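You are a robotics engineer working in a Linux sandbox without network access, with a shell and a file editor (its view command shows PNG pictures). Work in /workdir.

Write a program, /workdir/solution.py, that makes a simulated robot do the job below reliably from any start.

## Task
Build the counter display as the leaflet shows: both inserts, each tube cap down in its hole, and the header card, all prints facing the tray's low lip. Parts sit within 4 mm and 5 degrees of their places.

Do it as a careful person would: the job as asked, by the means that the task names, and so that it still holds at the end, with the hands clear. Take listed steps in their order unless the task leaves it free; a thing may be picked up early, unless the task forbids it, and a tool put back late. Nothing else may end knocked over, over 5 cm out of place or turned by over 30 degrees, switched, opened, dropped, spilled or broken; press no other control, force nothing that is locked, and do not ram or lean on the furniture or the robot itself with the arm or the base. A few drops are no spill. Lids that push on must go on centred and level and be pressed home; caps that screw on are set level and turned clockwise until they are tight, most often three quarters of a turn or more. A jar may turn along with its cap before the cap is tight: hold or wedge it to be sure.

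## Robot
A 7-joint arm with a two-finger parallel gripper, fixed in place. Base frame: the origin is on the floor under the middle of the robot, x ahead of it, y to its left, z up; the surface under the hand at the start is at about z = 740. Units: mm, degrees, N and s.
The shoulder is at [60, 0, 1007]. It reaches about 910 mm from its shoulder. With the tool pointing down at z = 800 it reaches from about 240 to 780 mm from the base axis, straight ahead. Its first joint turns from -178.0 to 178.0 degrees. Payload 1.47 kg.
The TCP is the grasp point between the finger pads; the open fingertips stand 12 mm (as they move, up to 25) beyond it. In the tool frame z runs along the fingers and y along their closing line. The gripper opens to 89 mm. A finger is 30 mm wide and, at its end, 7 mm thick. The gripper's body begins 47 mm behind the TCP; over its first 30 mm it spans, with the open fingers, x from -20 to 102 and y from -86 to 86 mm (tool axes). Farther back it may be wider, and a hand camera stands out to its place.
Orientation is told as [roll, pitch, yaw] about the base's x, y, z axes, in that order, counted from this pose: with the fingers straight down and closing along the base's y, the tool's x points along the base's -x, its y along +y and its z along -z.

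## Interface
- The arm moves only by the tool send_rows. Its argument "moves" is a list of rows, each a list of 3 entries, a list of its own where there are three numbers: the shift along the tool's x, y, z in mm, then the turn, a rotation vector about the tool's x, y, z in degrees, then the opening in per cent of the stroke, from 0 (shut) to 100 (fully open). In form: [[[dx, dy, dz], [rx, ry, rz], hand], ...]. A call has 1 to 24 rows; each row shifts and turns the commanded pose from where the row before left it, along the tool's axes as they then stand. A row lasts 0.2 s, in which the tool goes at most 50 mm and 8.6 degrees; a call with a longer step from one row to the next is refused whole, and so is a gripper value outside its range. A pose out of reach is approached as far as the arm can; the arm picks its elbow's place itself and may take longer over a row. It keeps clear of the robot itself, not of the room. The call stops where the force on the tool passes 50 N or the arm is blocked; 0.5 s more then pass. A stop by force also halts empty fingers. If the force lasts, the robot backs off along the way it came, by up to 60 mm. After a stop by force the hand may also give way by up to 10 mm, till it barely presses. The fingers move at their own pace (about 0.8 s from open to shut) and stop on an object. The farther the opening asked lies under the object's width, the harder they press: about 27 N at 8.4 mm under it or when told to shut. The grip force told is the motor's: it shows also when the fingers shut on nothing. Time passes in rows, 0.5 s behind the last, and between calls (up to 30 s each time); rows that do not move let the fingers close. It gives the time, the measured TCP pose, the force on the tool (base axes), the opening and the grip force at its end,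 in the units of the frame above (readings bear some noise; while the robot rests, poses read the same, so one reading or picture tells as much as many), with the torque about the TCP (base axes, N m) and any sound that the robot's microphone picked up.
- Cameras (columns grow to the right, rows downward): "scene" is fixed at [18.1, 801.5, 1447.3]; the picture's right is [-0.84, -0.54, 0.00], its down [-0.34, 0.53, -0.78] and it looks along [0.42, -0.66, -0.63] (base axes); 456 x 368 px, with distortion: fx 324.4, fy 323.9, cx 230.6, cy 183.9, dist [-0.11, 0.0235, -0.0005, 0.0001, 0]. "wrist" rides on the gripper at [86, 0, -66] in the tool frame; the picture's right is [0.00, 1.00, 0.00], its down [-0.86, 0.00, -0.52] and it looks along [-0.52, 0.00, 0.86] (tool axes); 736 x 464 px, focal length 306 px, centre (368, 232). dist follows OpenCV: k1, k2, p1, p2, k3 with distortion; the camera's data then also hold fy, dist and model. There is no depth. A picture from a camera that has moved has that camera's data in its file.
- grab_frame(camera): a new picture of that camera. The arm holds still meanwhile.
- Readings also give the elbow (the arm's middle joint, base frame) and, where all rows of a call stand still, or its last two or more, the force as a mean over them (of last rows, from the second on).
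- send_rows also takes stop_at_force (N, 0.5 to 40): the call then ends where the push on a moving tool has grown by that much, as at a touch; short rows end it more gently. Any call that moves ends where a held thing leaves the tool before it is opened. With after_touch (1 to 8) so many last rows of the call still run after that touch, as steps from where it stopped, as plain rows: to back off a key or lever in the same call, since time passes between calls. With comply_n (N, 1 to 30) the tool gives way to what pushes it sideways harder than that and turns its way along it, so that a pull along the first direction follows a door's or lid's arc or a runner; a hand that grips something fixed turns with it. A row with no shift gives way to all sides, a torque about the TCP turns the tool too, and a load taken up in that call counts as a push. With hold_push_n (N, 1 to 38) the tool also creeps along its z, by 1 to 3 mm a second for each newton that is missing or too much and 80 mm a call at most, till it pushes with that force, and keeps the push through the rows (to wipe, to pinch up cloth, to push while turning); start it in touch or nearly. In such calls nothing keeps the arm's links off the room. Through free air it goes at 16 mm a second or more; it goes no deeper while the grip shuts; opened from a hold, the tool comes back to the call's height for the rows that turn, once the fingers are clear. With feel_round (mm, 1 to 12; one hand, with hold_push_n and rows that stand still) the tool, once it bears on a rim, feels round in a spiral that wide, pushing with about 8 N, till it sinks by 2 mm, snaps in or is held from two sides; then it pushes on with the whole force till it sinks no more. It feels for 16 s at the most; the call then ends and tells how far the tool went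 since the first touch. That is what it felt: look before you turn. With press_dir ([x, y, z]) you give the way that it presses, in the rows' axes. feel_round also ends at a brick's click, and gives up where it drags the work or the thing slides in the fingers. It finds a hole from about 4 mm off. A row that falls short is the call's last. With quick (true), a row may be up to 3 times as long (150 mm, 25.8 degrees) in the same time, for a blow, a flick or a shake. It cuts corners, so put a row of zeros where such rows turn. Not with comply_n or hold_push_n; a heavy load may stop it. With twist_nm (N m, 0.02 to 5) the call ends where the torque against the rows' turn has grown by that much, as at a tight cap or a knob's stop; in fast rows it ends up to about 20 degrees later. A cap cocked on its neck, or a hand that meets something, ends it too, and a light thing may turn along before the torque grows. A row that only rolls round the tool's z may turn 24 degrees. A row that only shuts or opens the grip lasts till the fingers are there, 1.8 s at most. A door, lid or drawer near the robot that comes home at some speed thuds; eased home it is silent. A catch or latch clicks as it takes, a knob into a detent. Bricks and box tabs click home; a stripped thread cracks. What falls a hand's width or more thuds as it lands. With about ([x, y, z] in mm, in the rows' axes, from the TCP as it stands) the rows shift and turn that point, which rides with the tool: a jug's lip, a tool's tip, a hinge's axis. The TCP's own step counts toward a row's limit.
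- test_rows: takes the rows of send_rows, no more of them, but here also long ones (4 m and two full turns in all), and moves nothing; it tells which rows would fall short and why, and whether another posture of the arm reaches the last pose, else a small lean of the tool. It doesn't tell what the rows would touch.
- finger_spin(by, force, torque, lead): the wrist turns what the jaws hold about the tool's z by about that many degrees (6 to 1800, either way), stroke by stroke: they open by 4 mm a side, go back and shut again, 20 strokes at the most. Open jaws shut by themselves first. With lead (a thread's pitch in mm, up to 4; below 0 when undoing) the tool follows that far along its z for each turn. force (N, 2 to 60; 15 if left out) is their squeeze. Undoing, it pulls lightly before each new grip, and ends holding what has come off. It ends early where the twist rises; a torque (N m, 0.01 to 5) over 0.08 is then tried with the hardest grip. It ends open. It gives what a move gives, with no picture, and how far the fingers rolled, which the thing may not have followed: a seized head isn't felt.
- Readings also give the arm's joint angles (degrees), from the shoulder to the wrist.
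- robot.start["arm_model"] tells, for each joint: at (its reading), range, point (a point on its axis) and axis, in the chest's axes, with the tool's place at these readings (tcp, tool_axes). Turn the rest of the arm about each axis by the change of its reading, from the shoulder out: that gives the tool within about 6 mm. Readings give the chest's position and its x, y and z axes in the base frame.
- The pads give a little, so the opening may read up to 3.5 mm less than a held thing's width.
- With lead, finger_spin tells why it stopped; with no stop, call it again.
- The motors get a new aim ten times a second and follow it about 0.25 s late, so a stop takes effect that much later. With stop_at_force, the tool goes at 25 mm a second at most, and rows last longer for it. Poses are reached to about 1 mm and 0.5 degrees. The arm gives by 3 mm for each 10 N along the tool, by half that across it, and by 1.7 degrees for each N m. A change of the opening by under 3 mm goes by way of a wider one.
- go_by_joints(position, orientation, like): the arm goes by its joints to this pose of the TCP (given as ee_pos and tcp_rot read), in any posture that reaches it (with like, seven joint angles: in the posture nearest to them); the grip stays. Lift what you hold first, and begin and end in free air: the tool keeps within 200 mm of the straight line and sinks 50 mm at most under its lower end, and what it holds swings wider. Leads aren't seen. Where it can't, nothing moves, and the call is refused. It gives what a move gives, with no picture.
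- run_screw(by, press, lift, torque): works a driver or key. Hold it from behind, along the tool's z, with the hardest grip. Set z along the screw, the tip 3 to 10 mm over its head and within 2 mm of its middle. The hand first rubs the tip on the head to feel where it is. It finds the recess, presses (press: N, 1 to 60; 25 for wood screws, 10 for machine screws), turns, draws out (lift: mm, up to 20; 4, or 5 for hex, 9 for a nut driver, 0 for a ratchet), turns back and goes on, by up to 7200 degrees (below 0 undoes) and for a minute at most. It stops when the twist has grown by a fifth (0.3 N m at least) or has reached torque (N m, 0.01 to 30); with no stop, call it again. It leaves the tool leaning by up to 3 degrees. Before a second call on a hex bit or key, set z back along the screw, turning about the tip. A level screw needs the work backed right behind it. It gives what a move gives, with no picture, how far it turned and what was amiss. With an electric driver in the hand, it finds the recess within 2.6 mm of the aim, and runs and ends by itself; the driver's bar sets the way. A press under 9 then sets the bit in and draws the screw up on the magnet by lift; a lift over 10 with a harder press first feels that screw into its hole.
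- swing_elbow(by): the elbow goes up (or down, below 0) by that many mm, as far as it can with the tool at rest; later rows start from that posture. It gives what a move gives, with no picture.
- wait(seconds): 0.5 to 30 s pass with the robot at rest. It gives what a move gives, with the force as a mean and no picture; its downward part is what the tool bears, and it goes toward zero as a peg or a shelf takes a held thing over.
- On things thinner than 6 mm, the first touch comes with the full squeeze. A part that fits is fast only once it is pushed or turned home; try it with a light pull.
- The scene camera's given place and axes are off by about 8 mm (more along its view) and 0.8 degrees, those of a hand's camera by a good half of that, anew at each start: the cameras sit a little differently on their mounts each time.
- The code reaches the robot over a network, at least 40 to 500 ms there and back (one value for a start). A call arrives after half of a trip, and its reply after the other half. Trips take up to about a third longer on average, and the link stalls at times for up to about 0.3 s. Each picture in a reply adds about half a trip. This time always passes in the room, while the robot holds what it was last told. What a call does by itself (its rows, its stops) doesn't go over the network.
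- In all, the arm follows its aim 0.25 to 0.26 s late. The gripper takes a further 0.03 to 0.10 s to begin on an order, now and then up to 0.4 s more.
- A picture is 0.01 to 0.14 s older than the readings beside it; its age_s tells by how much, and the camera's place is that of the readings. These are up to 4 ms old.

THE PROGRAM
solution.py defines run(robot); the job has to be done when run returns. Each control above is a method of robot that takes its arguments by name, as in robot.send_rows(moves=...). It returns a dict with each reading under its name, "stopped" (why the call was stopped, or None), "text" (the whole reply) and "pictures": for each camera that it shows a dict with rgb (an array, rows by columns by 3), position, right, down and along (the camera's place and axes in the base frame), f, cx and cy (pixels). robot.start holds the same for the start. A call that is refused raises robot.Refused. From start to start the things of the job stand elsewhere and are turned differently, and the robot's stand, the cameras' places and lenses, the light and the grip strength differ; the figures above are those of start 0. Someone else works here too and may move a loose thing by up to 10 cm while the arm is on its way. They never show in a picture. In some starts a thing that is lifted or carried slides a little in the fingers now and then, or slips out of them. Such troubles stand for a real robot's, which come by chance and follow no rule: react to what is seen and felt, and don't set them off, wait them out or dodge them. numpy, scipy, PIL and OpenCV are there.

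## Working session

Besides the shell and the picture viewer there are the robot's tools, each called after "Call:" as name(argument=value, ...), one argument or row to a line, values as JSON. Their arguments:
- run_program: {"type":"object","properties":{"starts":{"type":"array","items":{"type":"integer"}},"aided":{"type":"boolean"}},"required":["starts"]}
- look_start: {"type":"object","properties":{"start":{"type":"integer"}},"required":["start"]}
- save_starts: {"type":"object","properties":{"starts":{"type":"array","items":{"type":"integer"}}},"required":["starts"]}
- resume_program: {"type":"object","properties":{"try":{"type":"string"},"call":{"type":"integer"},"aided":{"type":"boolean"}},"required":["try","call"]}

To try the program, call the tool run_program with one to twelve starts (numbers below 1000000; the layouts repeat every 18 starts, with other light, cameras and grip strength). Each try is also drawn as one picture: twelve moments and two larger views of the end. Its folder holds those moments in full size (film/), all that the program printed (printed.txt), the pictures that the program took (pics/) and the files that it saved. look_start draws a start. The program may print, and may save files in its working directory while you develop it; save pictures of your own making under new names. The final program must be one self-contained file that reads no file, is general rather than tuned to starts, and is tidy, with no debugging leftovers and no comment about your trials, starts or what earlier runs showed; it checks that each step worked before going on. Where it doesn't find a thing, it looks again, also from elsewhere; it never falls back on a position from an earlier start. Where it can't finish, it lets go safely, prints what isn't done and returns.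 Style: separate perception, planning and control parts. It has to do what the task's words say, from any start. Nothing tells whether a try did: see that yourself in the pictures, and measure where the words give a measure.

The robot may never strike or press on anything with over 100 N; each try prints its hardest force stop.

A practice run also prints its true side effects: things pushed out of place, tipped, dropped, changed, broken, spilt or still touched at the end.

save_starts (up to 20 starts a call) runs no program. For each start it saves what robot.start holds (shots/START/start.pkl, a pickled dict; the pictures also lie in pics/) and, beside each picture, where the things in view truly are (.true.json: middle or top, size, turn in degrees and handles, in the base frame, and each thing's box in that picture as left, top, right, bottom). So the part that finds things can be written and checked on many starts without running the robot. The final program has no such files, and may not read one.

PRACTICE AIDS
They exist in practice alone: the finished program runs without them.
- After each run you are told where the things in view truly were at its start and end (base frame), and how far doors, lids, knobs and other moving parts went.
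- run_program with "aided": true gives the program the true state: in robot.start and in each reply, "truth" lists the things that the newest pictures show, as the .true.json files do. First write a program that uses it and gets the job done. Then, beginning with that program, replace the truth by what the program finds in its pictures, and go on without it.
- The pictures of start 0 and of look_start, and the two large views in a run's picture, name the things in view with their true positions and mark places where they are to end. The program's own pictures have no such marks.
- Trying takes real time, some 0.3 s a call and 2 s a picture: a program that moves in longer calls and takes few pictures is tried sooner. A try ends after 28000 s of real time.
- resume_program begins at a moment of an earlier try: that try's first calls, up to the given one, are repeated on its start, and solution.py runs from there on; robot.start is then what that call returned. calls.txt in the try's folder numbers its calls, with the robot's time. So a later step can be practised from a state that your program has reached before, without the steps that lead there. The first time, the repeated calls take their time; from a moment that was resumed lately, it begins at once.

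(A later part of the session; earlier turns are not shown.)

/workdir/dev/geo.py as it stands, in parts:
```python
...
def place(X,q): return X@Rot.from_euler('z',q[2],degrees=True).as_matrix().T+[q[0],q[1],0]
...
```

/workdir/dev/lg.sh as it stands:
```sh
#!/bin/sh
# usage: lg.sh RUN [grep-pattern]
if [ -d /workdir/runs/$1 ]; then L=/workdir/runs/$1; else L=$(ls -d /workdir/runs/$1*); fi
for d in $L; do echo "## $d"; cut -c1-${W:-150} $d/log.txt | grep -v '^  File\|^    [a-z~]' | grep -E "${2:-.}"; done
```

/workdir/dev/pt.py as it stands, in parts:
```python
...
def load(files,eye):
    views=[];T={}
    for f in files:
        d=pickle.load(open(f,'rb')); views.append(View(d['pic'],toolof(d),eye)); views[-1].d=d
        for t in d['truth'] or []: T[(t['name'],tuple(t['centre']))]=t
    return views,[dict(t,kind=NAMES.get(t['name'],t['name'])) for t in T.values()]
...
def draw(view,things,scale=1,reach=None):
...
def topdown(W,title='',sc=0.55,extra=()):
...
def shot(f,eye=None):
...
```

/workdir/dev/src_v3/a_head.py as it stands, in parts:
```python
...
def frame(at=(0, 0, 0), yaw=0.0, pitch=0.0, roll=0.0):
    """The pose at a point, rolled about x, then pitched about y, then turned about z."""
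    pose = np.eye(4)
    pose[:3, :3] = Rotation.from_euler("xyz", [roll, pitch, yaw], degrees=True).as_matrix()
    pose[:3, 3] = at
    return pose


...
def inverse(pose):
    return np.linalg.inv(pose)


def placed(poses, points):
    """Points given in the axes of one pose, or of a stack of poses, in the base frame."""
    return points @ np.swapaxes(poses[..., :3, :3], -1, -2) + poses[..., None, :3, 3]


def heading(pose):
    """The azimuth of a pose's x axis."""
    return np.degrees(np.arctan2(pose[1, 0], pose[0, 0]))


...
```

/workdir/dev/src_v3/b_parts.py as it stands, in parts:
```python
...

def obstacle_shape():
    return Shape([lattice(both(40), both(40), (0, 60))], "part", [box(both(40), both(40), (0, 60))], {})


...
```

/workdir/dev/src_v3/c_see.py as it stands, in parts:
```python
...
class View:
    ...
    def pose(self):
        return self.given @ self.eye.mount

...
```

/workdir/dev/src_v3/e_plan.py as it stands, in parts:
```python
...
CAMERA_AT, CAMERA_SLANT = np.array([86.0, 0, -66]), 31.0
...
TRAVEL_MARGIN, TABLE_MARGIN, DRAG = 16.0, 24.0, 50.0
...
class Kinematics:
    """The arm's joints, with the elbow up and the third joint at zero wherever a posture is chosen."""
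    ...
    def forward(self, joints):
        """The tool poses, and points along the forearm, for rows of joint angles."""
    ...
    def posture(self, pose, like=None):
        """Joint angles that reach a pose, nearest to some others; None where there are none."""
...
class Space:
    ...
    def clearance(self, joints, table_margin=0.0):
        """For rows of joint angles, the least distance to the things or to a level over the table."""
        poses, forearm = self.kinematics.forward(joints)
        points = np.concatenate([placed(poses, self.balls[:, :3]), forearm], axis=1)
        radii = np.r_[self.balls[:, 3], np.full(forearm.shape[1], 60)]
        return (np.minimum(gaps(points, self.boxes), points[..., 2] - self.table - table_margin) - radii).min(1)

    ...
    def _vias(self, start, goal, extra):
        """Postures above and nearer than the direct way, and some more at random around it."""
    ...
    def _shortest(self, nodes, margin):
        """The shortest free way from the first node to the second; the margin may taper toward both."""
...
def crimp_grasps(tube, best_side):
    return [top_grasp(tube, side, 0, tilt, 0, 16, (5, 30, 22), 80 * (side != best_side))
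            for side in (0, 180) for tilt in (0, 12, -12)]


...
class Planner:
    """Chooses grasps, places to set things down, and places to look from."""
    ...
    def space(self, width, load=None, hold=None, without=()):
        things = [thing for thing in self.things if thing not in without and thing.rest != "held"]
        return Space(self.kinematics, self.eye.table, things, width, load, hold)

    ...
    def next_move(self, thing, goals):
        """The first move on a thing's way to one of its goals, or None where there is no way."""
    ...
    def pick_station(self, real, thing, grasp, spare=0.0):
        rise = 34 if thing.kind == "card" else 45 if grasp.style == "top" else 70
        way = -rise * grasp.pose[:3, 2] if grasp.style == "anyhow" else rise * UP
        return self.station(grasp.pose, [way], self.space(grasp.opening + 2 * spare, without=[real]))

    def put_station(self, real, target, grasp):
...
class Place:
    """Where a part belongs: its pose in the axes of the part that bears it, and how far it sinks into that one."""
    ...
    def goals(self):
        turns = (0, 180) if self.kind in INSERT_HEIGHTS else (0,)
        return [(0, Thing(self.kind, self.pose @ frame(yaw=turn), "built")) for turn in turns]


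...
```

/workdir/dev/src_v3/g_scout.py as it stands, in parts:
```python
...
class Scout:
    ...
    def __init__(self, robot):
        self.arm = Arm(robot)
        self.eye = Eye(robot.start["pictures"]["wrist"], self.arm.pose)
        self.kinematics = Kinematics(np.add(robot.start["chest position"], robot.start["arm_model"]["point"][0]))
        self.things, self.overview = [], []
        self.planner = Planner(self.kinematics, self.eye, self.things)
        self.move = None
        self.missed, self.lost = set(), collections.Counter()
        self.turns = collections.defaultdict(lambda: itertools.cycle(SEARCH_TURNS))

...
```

```bash
cd /workdir && W=210 dev/lg.sh 030_start48 | awk '$1>=510 && $1<=545' ; echo ...; W=190 dev/lg.sh 030_start48 | awk '$1>=600 && $1<=700' | grep -v display; echo ...;  W=170 dev/lg.sh 030_start48 | awk '$1>=767' | grep -v display; sed -n 527,543p runs/030_start48/calls.txt | cut -c1-250
```

```text
 510   694   display p060 True (np.int64(183), np.float64(0.74)) moved [-0.1  0.1] [-0.3  0.8  0.5 -0.3] [-0.4  0.   0.5 -0.3] [-0.5  0.3  0.5 -0.2]
 510   694   confirm True err [-0.   0.7  0.5 -0.2] tilt 0
 510   694 === FILL 10 card [ 0.  58.7  4. ]
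 510   694 take card upright [ 733.6 -268.9  848.5] -> built [620.6 -13.4 844.5] top cost 32/0/16
 515   702   refit p061 card True 0.85 moved [ 0.6  2.2 -1.3] err [-0.3  1.   0.4 -0.1] tilt 2
 520   708   took w 2.8
 526   715   hold p062 True 0.95 [-6.6  0.2 -0.9  0.1  1.8  0. ] err [ 3.7  1.5 -0.1 -0.1] tilt 0 w 2.8
 526   715   display p062 True (np.int64(87), np.float64(0.81)) moved [0.5 0.5] [ 0.2  1.4  0.5 -0.1] [ 0.3  0.3  0.5 -0.1] [-0.1  0.2  0.5 -0.1]
 527   715    REFUSED go_by_joints it found no way there; nothing moved
 529   718    stop: stopped in row 4: the force on the [653.4, -0.2, 1002.5] [-0.2, -0.4, 0.4] [0.0, -0.05, 0.01] w 2.8
 529   718   dips False [-4.9 -3.3 20.1] n 3 [-0.2, -0.4, 0.4] [0.0, -0.05, 0.01]
 529   718   enter False at [-13.1  -2.9  54.9] [-0.2, -0.4, 0.4] [0.0, -0.05, 0.01]
 533   721   hold p063 True 0.95 [ 0.  -0.1  0.  -0.  -0.  -0. ] err [ 3.9  1.3 -0.1 -0.2] tilt 0 w 2.8
 533   721   display p063 True (np.int64(85), np.float64(0.8)) moved [-0.2 -0.2] [-0.   1.2  0.5 -0.3] [ 0.3  0.2  0.5 -0.1] [-0.1 -0.1  0.5 -0.2]
 534   721    REFUSED go_by_joints it found no way there; nothing moved
 540   728   dips True [ 0.3  0.5 -4.8] n 7 [-0.5, -0.2, -0.7] [0.0, -0.01, 0.01]
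 542   731    stop: stopped in row 5: the force on the [658.7, -1.7, 970.0] [0.0, 0.1, 2.0] [-0.07, 0.05, 0.01] w 2.8
 542   731   enter False at [ 1.2 -0.7 25.3] [0.0, 0.1, 2.0] [-0.07, 0.05, 0.01]
 543   732   SHORT 3 [np.float64(1.0), np.float64(14.0), np.float64(28.0)] [  1.3  60.1   4.8  20.2  -9.4 118.5 -15.2] time_s: 731.8
 543   732   TROUBLE the arm was stopped
...
 600   777    REFUSED go_by_joints it found no way there; nothing moved
 602   779    stop: stopped in row 4: the force on the [651.8, 1.8, 1002.0] [0.7, -0.1, -0.1] [0.02, -0.05, 0.03] w 2.8
 602   779   dips False [-2.1 -4.2 14.1] n 3 [0.7, -0.1, -0.1] [0.02, -0.05, 0.03]
 602   779   enter False at [-11.5  -4.2  49.7] [0.7, -0.1, -0.1] [0.02, -0.05, 0.03]
 602   779   TROUBLE it does not go in
 607   786   hold p072 True 0.81 [ 3.8 -0.3  0.6 -0.1 -0.9 -0. ] err [-0.2  2.  -3.7 -0.2] tilt 2 w 2.8
 609   789    stop: stopped in row 5: the force on the [723.4, -237.6, 975.9] [0.2, -0.5, 0.1] [0.0, 0.02, -0.04] w 2.8
 609   789   TROUBLE the table was not where it was expected
 614   793   hold p073 True 0.79 [-0.2  0.1 -0.1  0.  -0.1  0. ] err [-0.8  2.1 -4.4 -0.2] tilt 2 w 2.8
 616   796    stop: stopped in row 5: the force on the [722.5, -237.7, 975.3] [-0.3, 0.0, 0.1] [0.02, -0.01, -0.01] w 2.8
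 616   796   TROUBLE the table was not where it was expected
 621   800   hold p074 True 0.81 [ 0.2 -0.   0.1 -0.  -0.  -0. ] err [-0.4  2.  -4.2 -0.2] tilt 2 w 2.8
 623   802    stop: stopped in row 5: the force on the [722.0, -237.9, 976.2] [0.1, 0.3, 0.2] [-0.04, 0.0, -0.02] w 2.8
 623   802   TROUBLE the table was not where it was expected
 628   807   hold p075 True 0.82 [ 0.6 -0.   0.1 -0.  -0.2 -0. ] err [-0.7  2.2 -4.5 -0.1] tilt 2 w 2.8
 631   812    stop: stopped in row 8: the force on the [722.9, -238.6, 950.5] [1.1, 0.4, 0.1] [-0.04, -0.01, -0.03] w 2.8
 633   814 take card upright [ 732.7 -267.   848.4] -> built [621.6 -13.4 844.5] top cost 32/0/18
 638   818   refit p076 card True 0.91 moved [ 0.7 -1.8  0.1] err [0.6 0.  0.4 0. ] tilt 2
 643   824   took w 2.7
 649   831   hold p077 True 0.92 [-7.9  0.2 -1.2  0.1  1.9  0.1] err [ 4.2  0.7 -1.2 -0.1] tilt 0 w 2.7
 650   831    REFUSED go_by_joints it found no way there; nothing moved
 656   838   dips True [-1.   0.3 -4.2] n 7 [0.4, 0.5, -1.5] [0.0, 0.02, 0.0]
 660   843    stop: stopped in row 3: the force on the [650.6, -5.0, 969.2] [0.7, -0.7, 0.9] [-0.05, 0.05, -0.07] w 2.9
 660   843   bottoms False 22.8
 660   843   enter False at [-6.5  0.4 21.8] [0.7, -0.7, 0.9] [-0.05, 0.05, -0.07]
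 664   846   hold p078 True 0.92 [ 9.  -0.   1.5  0.  -2.7 -0. ] err [ 3.   1.2 -1.4  0.2] tilt 3 w 2.9
 680   862   dips True [-0.   0.  -4.4] n 16 [-0.1, -0.5, -0.4] [-0.02, -0.03, 0.01]
 684   866    stop: stopped in row 3: the force on the [649.2, -7.3, 971.4] [0.0, -0.4, -0.2] [-0.03, 0.03, -0.03] w 2.9
 684   866   bottoms False 24.9
 684   866   enter False at [-5.   0.4 24.4] [0.0, -0.4, -0.2] [-0.03, 0.03, -0.03]
 688   869   hold p079 True 0.71 [10.4 -0.1  1.7 -0.  -3.7 -0. ] err [ 3.2  1.   7.3 -0.1] tilt 5 w 2.9
 688   869   TROUBLE the way of the card has changed
 695   875   hold p080 True 0.91 [ 2.9 -0.   0.3 -0.  -1.3 -0. ] err [1.8 0.1 7.5 0.1] tilt 1 w 2.9
...
ee_pos: [657.7, -1.2, 984.5]
tcp_rot: [0.1, -19.4, -163.5]
wrist_force: [0.3, 0.9, -0.3]
torque: [-0.04, 0.01, 0.0]
width: 2.8
grip_force: 25.1
joint angles: [1.3, 60.1, 4.8, 20.2, -9.4, 118.5, -15.2]
elbow: [339.6, 8.2, 1105.2]
out of reach, approached as far as the arm can: row 2 (ro
 767   944    stop: stopped in row 6: the force on the [645.5, -5.9, 981.0] [0.7, 0.1, 0.5] [-0.03, 0.02, 0.0] w 2.9
 767   944   dips False [ 0.3 -1.6  7. ] n 2 [0.7, 0.1, 0.5] [-0.03, 0.02, 0.0]
 767   944   enter False at [-1.6 -1.1 45.9] [0.7, 0.1, 0.5] [-0.03, 0.02, 0.0]
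 771   947   hold p086 True 0.82 [ 1.1 -0.   0.2 -0.   0.1  0. ] err [2.2 0.5 2.7 0.3] tilt 1 w 2.9
 779   956   dips True [-0.1 -0.5 -4.1] n 8 [0.6, -0.1, -0.5] [0.02, 0.0, 0.04]
 783   961    stop: stopped in row 9: the force on the [643.3, -11.1, 946.3] [-0.5, 0.2, -0.8] [0.06, 0.06, -0.02] w 2.9
 783   961   bottoms True 2.7
 783   961   enter True at [-0.6  0.4  2.7] [-0.5, 0.2, -0.8] [0.06, 0.06, -0.02]
 787   964   refit p087 card True 0.78 moved [-1.7 -0.5 -0.1] err [-0.3 -0.2  0.5 -0.3] tilt 0
 787   964   confirm True err [-0.3 -0.2  0.5 -0.3] tilt 0
527 716.7 s send_rows
528 718.1 s send_rows
529 718.9 s send_rows
530 720.1 s go_by_joints
531 721.2 s wait
532 721.2 s grab_frame
533 722.4 s send_rows
534 724.1 s send_rows
535 725.2 s go_by_joints
536 726.2 s wait
537 727.0 s go_by_joints
538 728.1 s wait
539 729.1 s go_by_joints
540 730.9 s send_rows
541 731.8 s send_rows
542 732.9 s wait
543 734.0 s send_rows
```

View /workdir/runs/030_start48/film.png

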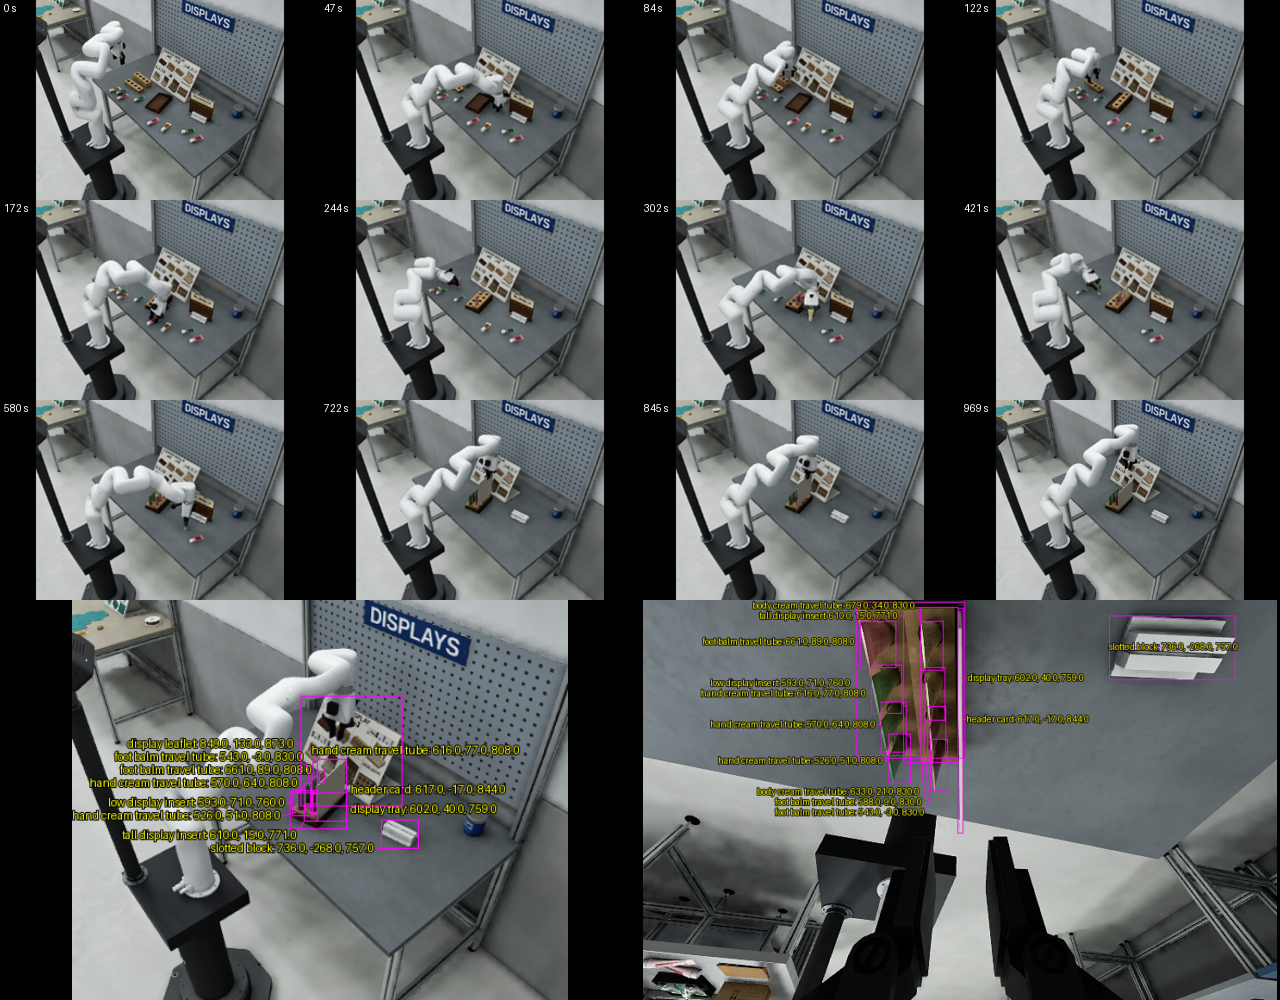

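```bash
cd /workdir && cat dev/pt.py; cat dev/crops.py; cat dev/ed.py; cat dev/t3.py; cat dev/base.py
```

```text
import pickle,glob,sys,time
for f in ('a_head','b_parts','c_see','d_stock','e_plan'): exec(open(f'/workdir/dev/src/{f}.py').read())
_Eye=Eye
NOM=np.array([[0,-np.cos(np.radians(31)),-np.sin(np.radians(31)),86],[1,0,0,0],[0,-np.sin(np.radians(31)),np.cos(np.radians(31)),-66],[0,0,0,1.]])
def Eye():
    return _Eye(dict(position=NOM[:3,3],right=NOM[:3,0],down=NOM[:3,1],along=NOM[:3,2]),np.eye(4))
def toolof(d): r=d['rot']; return frame(d['ee'],r[2],r[1],r[0])@np.diag([-1.,1,-1,1])
np.set_printoptions(precision=2,suppress=True,linewidth=170)
NAMES={'display tray':'tray','tall display insert':'tall insert','low display insert':'low insert','header card':'card','body cream travel tube':'cream tube','foot balm travel tube':'pink tube','hand cream travel tube':'green tube','display leaflet':'leaflet','slotted block':'block'}
def load(files,eye):
    views=[];T={}
    for f in files:
        d=pickle.load(open(f,'rb')); views.append(View(d['pic'],toolof(d),eye)); views[-1].d=d
        for t in d['truth'] or []: T[(t['name'],tuple(t['centre']))]=t
    return views,[dict(t,kind=NAMES.get(t['name'],t['name'])) for t in T.values()]
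def err(th,T):
    m=th.middle
    if th.kind=='leaflet': m=placed(th.pose,np.array([[0,96.5,132.]]))[0]
    c=[t for t in T if t['kind']==th.kind]
    if not c: return np.r_[m[:2],0]
    t=min(c,key=lambda t:np.linalg.norm(t['centre']-m)); dy=wrapped(heading(th.pose)-t['yaw'])
    if 'insert' in th.kind: dy=(dy+90)%180-90
    return np.r_[(m-t['centre'])[:2],dy]
def draw(view,things,scale=1,reach=None):
    im=cv2.resize(np.clip(view.rgb,0,255).astype(np.uint8)[:,:,::-1],None,fx=scale,fy=scale,interpolation=cv2.INTER_CUBIC)
    m=cv2.resize((~view.open).astype(np.uint8),None,fx=scale,fy=scale,interpolation=cv2.INTER_NEAREST)>0
    im[m]=im[m]//2+np.uint8([60,0,0])
    for th in things:
        for line in [silhouette(view,th)]+[rim_line(view,th,r) for r in th.shape.rims]:
            for u in view.project(placed(th.pose,line[0])): cv2.circle(im,tuple(((u+.5)*scale).astype(int)),0 if scale<2 else 1,(0,0,255),-1)
        if reach:
            for e in edges_of(view,th,reach,[o for o in things if o is not th]):
                for u in e.pixels: cv2.circle(im,tuple(((u+.5)*scale).astype(int)),0 if scale<2 else 1,(0,255,0),-1)
    return im
RUNS=sorted(glob.glob('/workdir/runs/009_*')+glob.glob('/workdir/runs/010_*'))
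def topdown(W,title='',sc=0.55,extra=()):
    im=np.full((int(800*sc),int(1200*sc),3),235,np.uint8)
    f=lambda P:np.c_[(700-P[:,1])*sc,(950-P[:,0])*sc].astype(np.int32)
    col={'tray':(30,50,90),'card':(0,0,0),'block':(160,160,160),'leaflet':(255,200,200),'tin':(200,80,0),'tall insert':(60,140,190),'low insert':(110,190,230),'cream tube':(120,200,200),'pink tube':(160,110,240),'green tube':(80,160,60)}
    for t in sorted(W,key=lambda t:(t.kind!='leaflet',t.kind!='tray')):
        cv2.fillConvexPoly(im,cv2.convexHull(f(placed(t.pose,t.shape.corners))),col[t.kind])
        if t.is_tube: cv2.circle(im,tuple(f(placed(t.pose,np.array([[0,0,8.]])))[0]),3,(0,0,0),-1)
        if t.kind=='tray': cv2.polylines(im,[f(placed(t.pose,np.array([[-99,60,0],[99,60,0.]])))],0,(0,0,255),2)
    for r in (320,690): cv2.circle(im,tuple(f(np.array([[60,0.]]))[0]),int(r*sc),(200,200,200),1)
    for P in extra:
        for u in f(P): cv2.circle(im,tuple(u),1,(0,0,255),-1)
    cv2.putText(im,title,(4,16),0,0.55,(0,0,0),1); return im
def shot(f,eye=None):
    d=pickle.load(open(f,'rb')); p=d['pic']; p['rgb']=cv2.imdecode(p['png'],1)
    if eye is None:
        eye=Eye(); eye.mount,eye.table,eye.grey=d['mount'],d['table'],d['grey']; eye.given=d.get('given',NOM)
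    v=View(p,d['tool'],eye); v.d=d; v.things=[Thing(*t) for t in d['things']]
    for t in v.things:
        if t.rest=='held': t.pose=d['tool']@d['hold']
    v.truth=d['truth']; v.held=next((t for t in v.things if t.rest=='held'),None)
    v.get=lambda k:[t for t in v.things if t.kind==k][0]
    return v
exec(open('/workdir/dev/pt.py').read())
# crops.py RUN half scale cols k... : crops around the tray
run,half,sc,cols=sys.argv[1],int(sys.argv[2]),float(sys.argv[3]),int(sys.argv[4]); ims=[]
for k in sys.argv[5:]:
    v=shot(glob.glob('/workdir/runs/%s*/p%03d.pkl'%(run,int(k)))[0]); c=v.project(v.get('tray').middle[None]+(0,0,40))[0].astype(int)
    im=cv2.copyMakeBorder(v.d['pic']['rgb'][:,:,::-1],400,400,400,400,0)[c[1]+400-half:c[1]+400+half,c[0]+400-half:c[0]+400+half]
    im=cv2.resize(im,None,fx=sc,fy=sc,interpolation=cv2.INTER_CUBIC); cv2.putText(im,k,(4,14),0,0.5,(0,255,255),1); ims.append(im)
while len(ims)%cols: ims.append(0*ims[0])
cv2.imwrite('/workdir/view/a.png',np.vstack([np.hstack(ims[i:i+cols]) for i in range(0,len(ims),cols)]))
def sub(s,a,b,n=1):
    assert s.count(a)>=1,('missing',a)
    assert n==0 or s.count(a)==n,(a,s.count(a))
    return s.replace(a,b)
def between(s,a,b,new):
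    i=s.index(a); j=s.index(b,i) if b else len(s)
    return s[:i]+new+s[j:]
class F:
    def __init__(s,name): s.p='/workdir/dev/'+(name if '.' in name else 'src/'+name+'.py')
    def __enter__(s): s.t=open(s.p).read(); return s
    def __exit__(s,e,*a):
        if e is None: open(s.p,'w').write(s.t)
    def sub(s,a,b,n=1): s.t=sub(s.t,a,b,n)
    def between(s,a,b,new): s.t=between(s.t,a,b,new)
exec(open('/workdir/dev/pt.py').read())
kin=Kinematics((60,0,1007)); ST=[]
def desc(m):
    g=m.grasp; z=g.pose[:3,2]; s=''
    if m.thing.kind=='card': s=' cam%d'%abs(placed(inverse(g.hold), CAMERA_AT[None])[0, 0])
    return '%s>%s c%d/%d/%d tilt%d'%(m.thing.rest[0],m.target.rest[0],g.cost,m.pick.cost,m.put.cost,np.degrees(np.arccos(np.clip(-z[2],-1,1))))+s
for run in RUNS[int(sys.argv[1]):int(sys.argv[2])]:
    eye=Eye(); W=[Thing(*w) for w in pickle.load(open(run+'/stock.pk','rb'))[1]]
    P=Planner(kin,eye,W); P.mark_ground(); t0=time.time()
    one=lambda k:[t for t in W if t.kind==k][0]
    q=kin.posture(P.survey_poses()[-1]); out=[]
    def do(th,place):
        global q
        goals=place.goals()
        for i in range(4):
            t1=time.time(); m=P.next_move(th,goals); t1=time.time()-t1
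            if m is None: out.append('FAIL '+th.kind+str(th.middle.round())); th.pose,th.rest=goals[0][1].pose,'built'; return
            r1=P.space(m.grasp.opening).route(q,m.pick.before)
            r2=P.space(m.grasp.width,th,m.grasp.hold,without=[th]).route(m.pick.before,m.put.before)
            if r2 is not None:
                js=np.vstack([kin.between(a,b,16) for a,b in zip(r2,r2[1:])]); ps=kin.forward(js)[0]@m.grasp.hold
                mid=placed(ps,th.shape.middle[None])[:,0]; ins=np.array([cv2.pointPolygonTest(P.ground,tuple(p[:2]),True) for p in mid])
                low=placed(ps,th.shape.corners)[...,2].min(1)-740
                loc=placed(inverse(tray.pose),mid); over=(np.abs(loc[:,0])<125)&(np.abs(loc[:,1])<90)
                ST.append((th.kind[-4:]+m.target.rest[0],ins.min()-min(ins[0],ins[-1],20),low.max(),np.linalg.norm(np.diff(mid,axis=0),axis=1).sum(),np.linalg.norm(np.diff(mid,axis=0),axis=1)[over[1:]].sum()))
            if r1 is None or r2 is None: out.append('NOROUTE %s %s'%(r1 is None,r2 is None))
            if not th.is_tube or m.target.rest=='lying' or m.grasp.cost>25 or t1>4: out.append(th.kind[:4]+' '+desc(m)+(' n%d'%len(r2) if r2 is not None else '')+(' T%.0f'%t1 if t1>4 else ''))
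            if th.kind=='low insert' and m.target.rest=='built':
                pp=m.target.pose@inverse(m.grasp.hold); st=P.parting(th,pp,m.grasp); out.append('TIP%d j4=%d'%(round(apart(pp,st.pose)[1]),st.before[3]))
            if r2 is None: pickle.dump(([(t.kind,t.pose,t.rest) for t in W],W.index(th),m.grasp.width,m.grasp.hold,m.pick.before,m.put.before),open('/tmp/nr.pk','wb'))
            th.pose,th.rest=m.target.pose,m.target.rest
            q=kin.posture(shifted(m.put.pose,m.put.way),m.put.before)
            if th.rest=='built':
                th.pose=goals[0][1].pose
                if th.kind=='low insert' and not any(P.touch_station(th.pose[:3,3]+32*UP,heading(th.pose)+a,20) for a in (0,180)): out.append('NOPRESS')
                return
        out.append('LOOP')
    tray=one('tray'); places=display_places(P,tray,{k:one(k) for k in INSERT_HEIGHTS})
    for th in [t for t in W if t.is_tube]:
        m=P.clearing_move(th,finished_display(P,tray))
        if m: out.append('CLEAR '+th.kind[:4]+' '+desc(m)); th.pose=m.target.pose
    for place in places:
        c=[t for t in W if t.kind==place.kind and t.rest!='built']
        do(min(c,key=lambda t:np.linalg.norm(t.middle[:2]-[60,0])),place)
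    print(int(run.split('start')[1])%18,'t %.0f'%(time.time()-t0),'tray',tray.middle[:2].round(),round(heading(tray.pose)),' | '.join(out),flush=True)
for k in sorted({s[0] for s in ST}):
    a=np.array([s[1:] for s in ST if s[0]==k]); print('STAT',k,len(a),'outside',np.sort(a[:,0])[:6].round(),'height',np.percentile(a[:,1],[50,90,100]).round(),'len %d over %d'%tuple(a[:,2:].mean(0)))
import numpy as np, cv2, pickle, json
from scipy.spatial.transform import Rotation as Rot
R0=np.diag([-1.,1.,-1.])
def rpy2R(r): return Rot.from_euler('xyz',r,degrees=True).as_matrix()@R0
def R2rpy(R): return Rot.from_matrix(R@R0.T).as_euler('xyz',degrees=True)
class Arm:
    def __init__(s,robot):
        s.r=robot; s.last=robot.start; s.hand=100.; s.n=0
    @property
    def p(s): return np.array(s.last['ee_pos'],float)
    @property
    def R(s): return rpy2R(s.last['tcp_rot'])
    def rows(s,p0,Ra,p1,Rb,step=45,turn=8,hand=None):
        hand=s.hand if hand is None else hand
        rv=Rot.from_matrix(Ra.T@Rb).as_rotvec(degrees=True)
        n=int(max(1,np.ceil(np.linalg.norm(p1-p0)/step),np.ceil(np.linalg.norm(rv)/turn)))
        out=[];R=Ra
        for i in range(n):
            out.append([(R.T@(p1-p0)/n).tolist(),(rv/n).tolist(),hand])
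            R=R@Rot.from_rotvec(rv/n,degrees=True).as_matrix()
        return out
    def move(s,p,R=None,step=45,turn=8,**kw):
        R=s.R if R is None else R; p=np.array(p,float)
        rows=s.rows(s.p,s.R,p,R,step,turn)
        for i in range(0,len(rows),24):
            s.last=s.r.send_rows(moves=rows[i:i+24],**kw)
            if s.last['stopped']: break
        print('move',np.round(p,1),np.round(R2rpy(R),1),'->',s.last['ee_pos'],s.last['tcp_rot'],s.last['stopped'],'F',s.last['wrist_force'],'w',s.last['width'],'q',s.last['joint angles'])
        return s.last
    def grip(s,mm):
        s.hand=float(np.clip(mm/89*100,0,100))
        s.last=s.r.send_rows(moves=[[[0,0,0],[0,0,0],s.hand]])
        print('grip',mm,s.last['width'],s.last['grip_force'],s.last['ee_pos'],s.last['wrist_force'])
    def snap(s,name,cam='wrist'):
        r=s.r.grab_frame(camera=cam)
        pickle.dump({'pic':r['pictures'][cam],'truth':r.get('truth'),'ee':s.last['ee_pos'],'rot':s.last['tcp_rot'],'width':s.last['width']},open(name+'.pkl','wb'))
        return r
def things(r):
    t=r['truth']
    return t['things'] if isinstance(t,dict) else t
```

```bash
cd /workdir && cat > /tmp/a.py <<'E'
exec(open('/workdir/dev/pt.py').read())
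v=shot('/workdir/runs/030_start48/p062.pkl'); c=v.held
print(placed(inverse(v.d['hold']),CAMERA_AT[None]), [t for t in v.truth if t['kind']=='card'])
v2=shot('/workdir/runs/030_start48/p063.pkl')
a=draw(v,[c],2,4); b=draw(v2,[v2.held],2,2)
raw=cv2.resize(v.d['pic']['rgb'][:,:,::-1],None,fx=2,fy=2,interpolation=cv2.INTER_CUBIC)
cv2.imwrite('/workdir/view/a.png',np.hstack([x[:,560:920] for x in (raw,a,b)]))
E
python3 /tmp/a.py
```

```text
[[-131.48    0.    243.11]] [{'name': 'header card', 'centre': [618.0, -7.0, 910.0], 'size': [189.0, 3.0, 200.0], 'yaw': -163.0, 'tilt': 0, 'foot_top_z': [810.0, 1010.0], 'kind': 'card'}]
```

View /workdir/view/a.png

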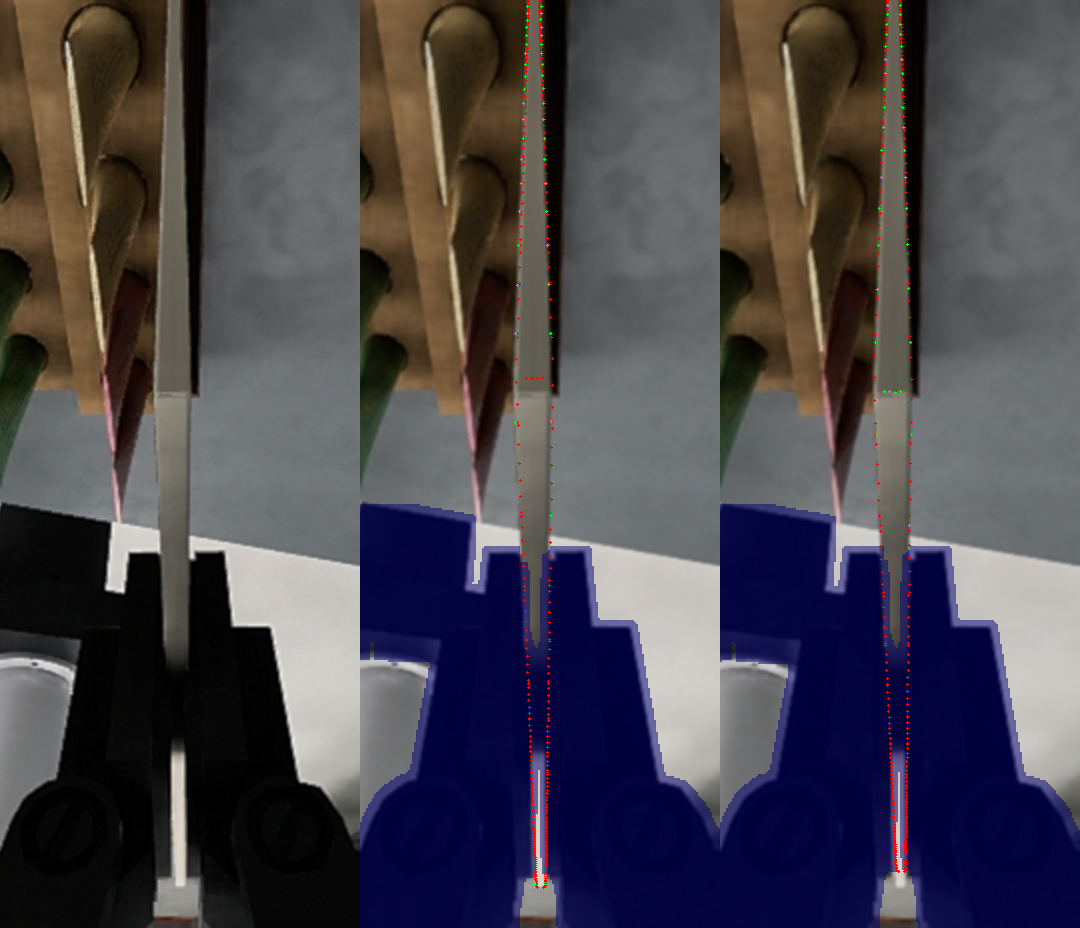

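```bash
cd /workdir && cat > /tmp/b.py <<'E'
exec(open('/workdir/dev/pt.py').read())
R='/workdir/runs/030_start50/'
st=pickle.load(open(R+'state9.pk','rb'))
kin=Kinematics(np.add(st['start']['chest position'],st['start']['arm_model']['point'][0])); print(kin.shoulder)
v=shot(R+'p065.pkl'); W=v.things
for t in W: print(t.kind,t.rest,t.middle,round(heading(t.pose)))
P=Planner(kin,v.eye,W); P.ground=st['ground']
cv2.imwrite('/workdir/view/a.png',topdown([t for t in W if t.kind!='obstacle'],'',0.9,[np.c_[P.ground[:,0],0*P.ground[:,0,0]]]))
tube=[t for t in W if t.kind=='pink tube' and t.rest!='built'][0]
tube.pose=tube.pose@frame(yaw=180)
k,b,off,dep,_=st['places'][9]; place=Place(k,W[b],off,dep)
print(P.next_move(tube,place.goals()))
for g in crimp_grasps(tube,0):
    j=kin.posture(g.pose); sp=P.space(g.opening,without=[tube])
    print(g.cost, j, None if j is None else sp.clearance(j), P.pick_station(tube,tube,g) is not None, P.put_station(tube,place.goals()[0][1],g) is not None)
E
python3 /tmp/b.py
```

```text
[  60.     0.  1007.1]
leaflet upright [863.03 319.56 872.8 ] -98
tin upright [ 918.21 -271.65  795.48] 0
card upright [633.16 -44.4  848.43] -91
tray upright [599.4  226.52 759.48] 177
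tall insert built [597.96 200.74 771.48] 177
low insert built [600.4  256.61 760.48] 177
cream tube built [621.67 199.61 830.48] 177
cream tube built [668.04 197.46 830.48] 177
pink tube upright [598.15  59.28 790.48] 70
pink tube built [574.74 202.04 830.48] 177
pink tube built [527.72 204.53 830.48] 177
green tube built [624.53 255.45 808.48] 177
green tube built [530.56 259.74 808.48] 177
green tube built [577.55 257.6  808.48] 177
block upright [636.42 -44.43 757.48] -91
None
0.0 [  6.29  21.33   0.   109.46  -0.    49.21 116.09] [-24.97] False True
18.0 [  2.42  18.66   0.   115.08  16.44  42.85 100.47] [-23.95] False True
18.0 [ 10.57  25.89   0.   101.84 -12.08  58.98 127.23] [-11.65] False False
80.0 [  6.29  21.33   0.   109.46  -0.    49.21 -63.91] [-24.97] False True
98.0 [ 10.57  25.89   0.   101.84 -12.08  58.98 -52.77] [-11.65] False False
98.0 [  2.42  18.66   0.   115.08  16.44  42.85 -79.53] [-23.95] False True
```

View /workdir/view/a.png

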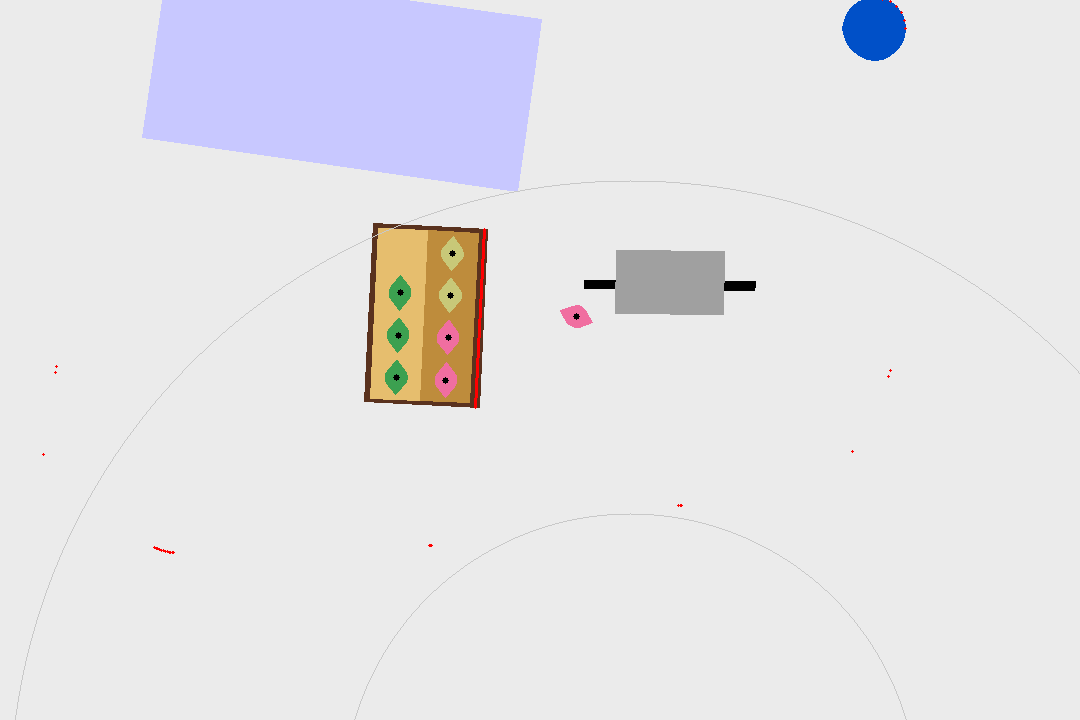

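```bash
cd /workdir && cat > /tmp/b.py <<'E'
exec(open('/workdir/dev/pt.py').read())
R='/workdir/runs/030_start50/'
st=pickle.load(open(R+'state9.pk','rb'))
kin=Kinematics(np.add(st['start']['chest position'],st['start']['arm_model']['point'][0])); print(kin.shoulder)
v=shot(R+'p059.pkl'); W=v.things
P=Planner(kin,v.eye,W); P.ground=st['ground']
tube=[t for t in W if t.kind=='pink tube' and t.rest!='built'][0]
print(tube.middle,heading(tube.pose))
k,b,off,dep,_=st['places'][9]; place=Place(k,W[b],off,dep)
m=P.next_move(tube,place.goals()); print(m.pick.before,m.put.before,m.grasp.cost,m.pick.cost,m.put.cost)
sp=P.space(5.8,tube,m.grasp.hold,without=[tube])
print(sp.clearance(np.array([m.pick.before,m.put.before]),TABLE_MARGIN))
for margin, extra in ((TRAVEL_MARGIN, None), (TRAVEL_MARGIN, 0), (TRAVEL_MARGIN, 150), (TRAVEL_MARGIN / 2, 300)):
    t0=time.time(); nodes=np.array([m.pick.before,m.put.before] + ([] if extra is None else sp._vias(m.pick.before,m.put.before, extra))); t1=time.time()
    r=sp._shortest(nodes,margin); print(margin,extra,len(nodes),t1-t0,time.time()-t1,r, None if r is None else kin.forward(r)[0][:,:3,3])
E
python3 /tmp/b.py
```

```text
[  60.     0.  1007.1]
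[ 535.94 -181.65  790.48] -51.02826175869845
[ -20.89   11.99    0.    114.6    -0.     53.41 -149.86] [22.51 42.41  0.   65.91  0.   71.67 25.09] 0.0 9.861439769560292 23.854282598010112
[20.5  10.96]
16.0 None 2 2.384185791015625e-06 0.011484146118164062 None None
16.0 0 201 0.03114485740661621 4.3826584815979 None None
16.0 150 549 0.08657383918762207 6.375247955322266 None None
8.0 300 860 0.16252422332763672 9.668667316436768 None None
```

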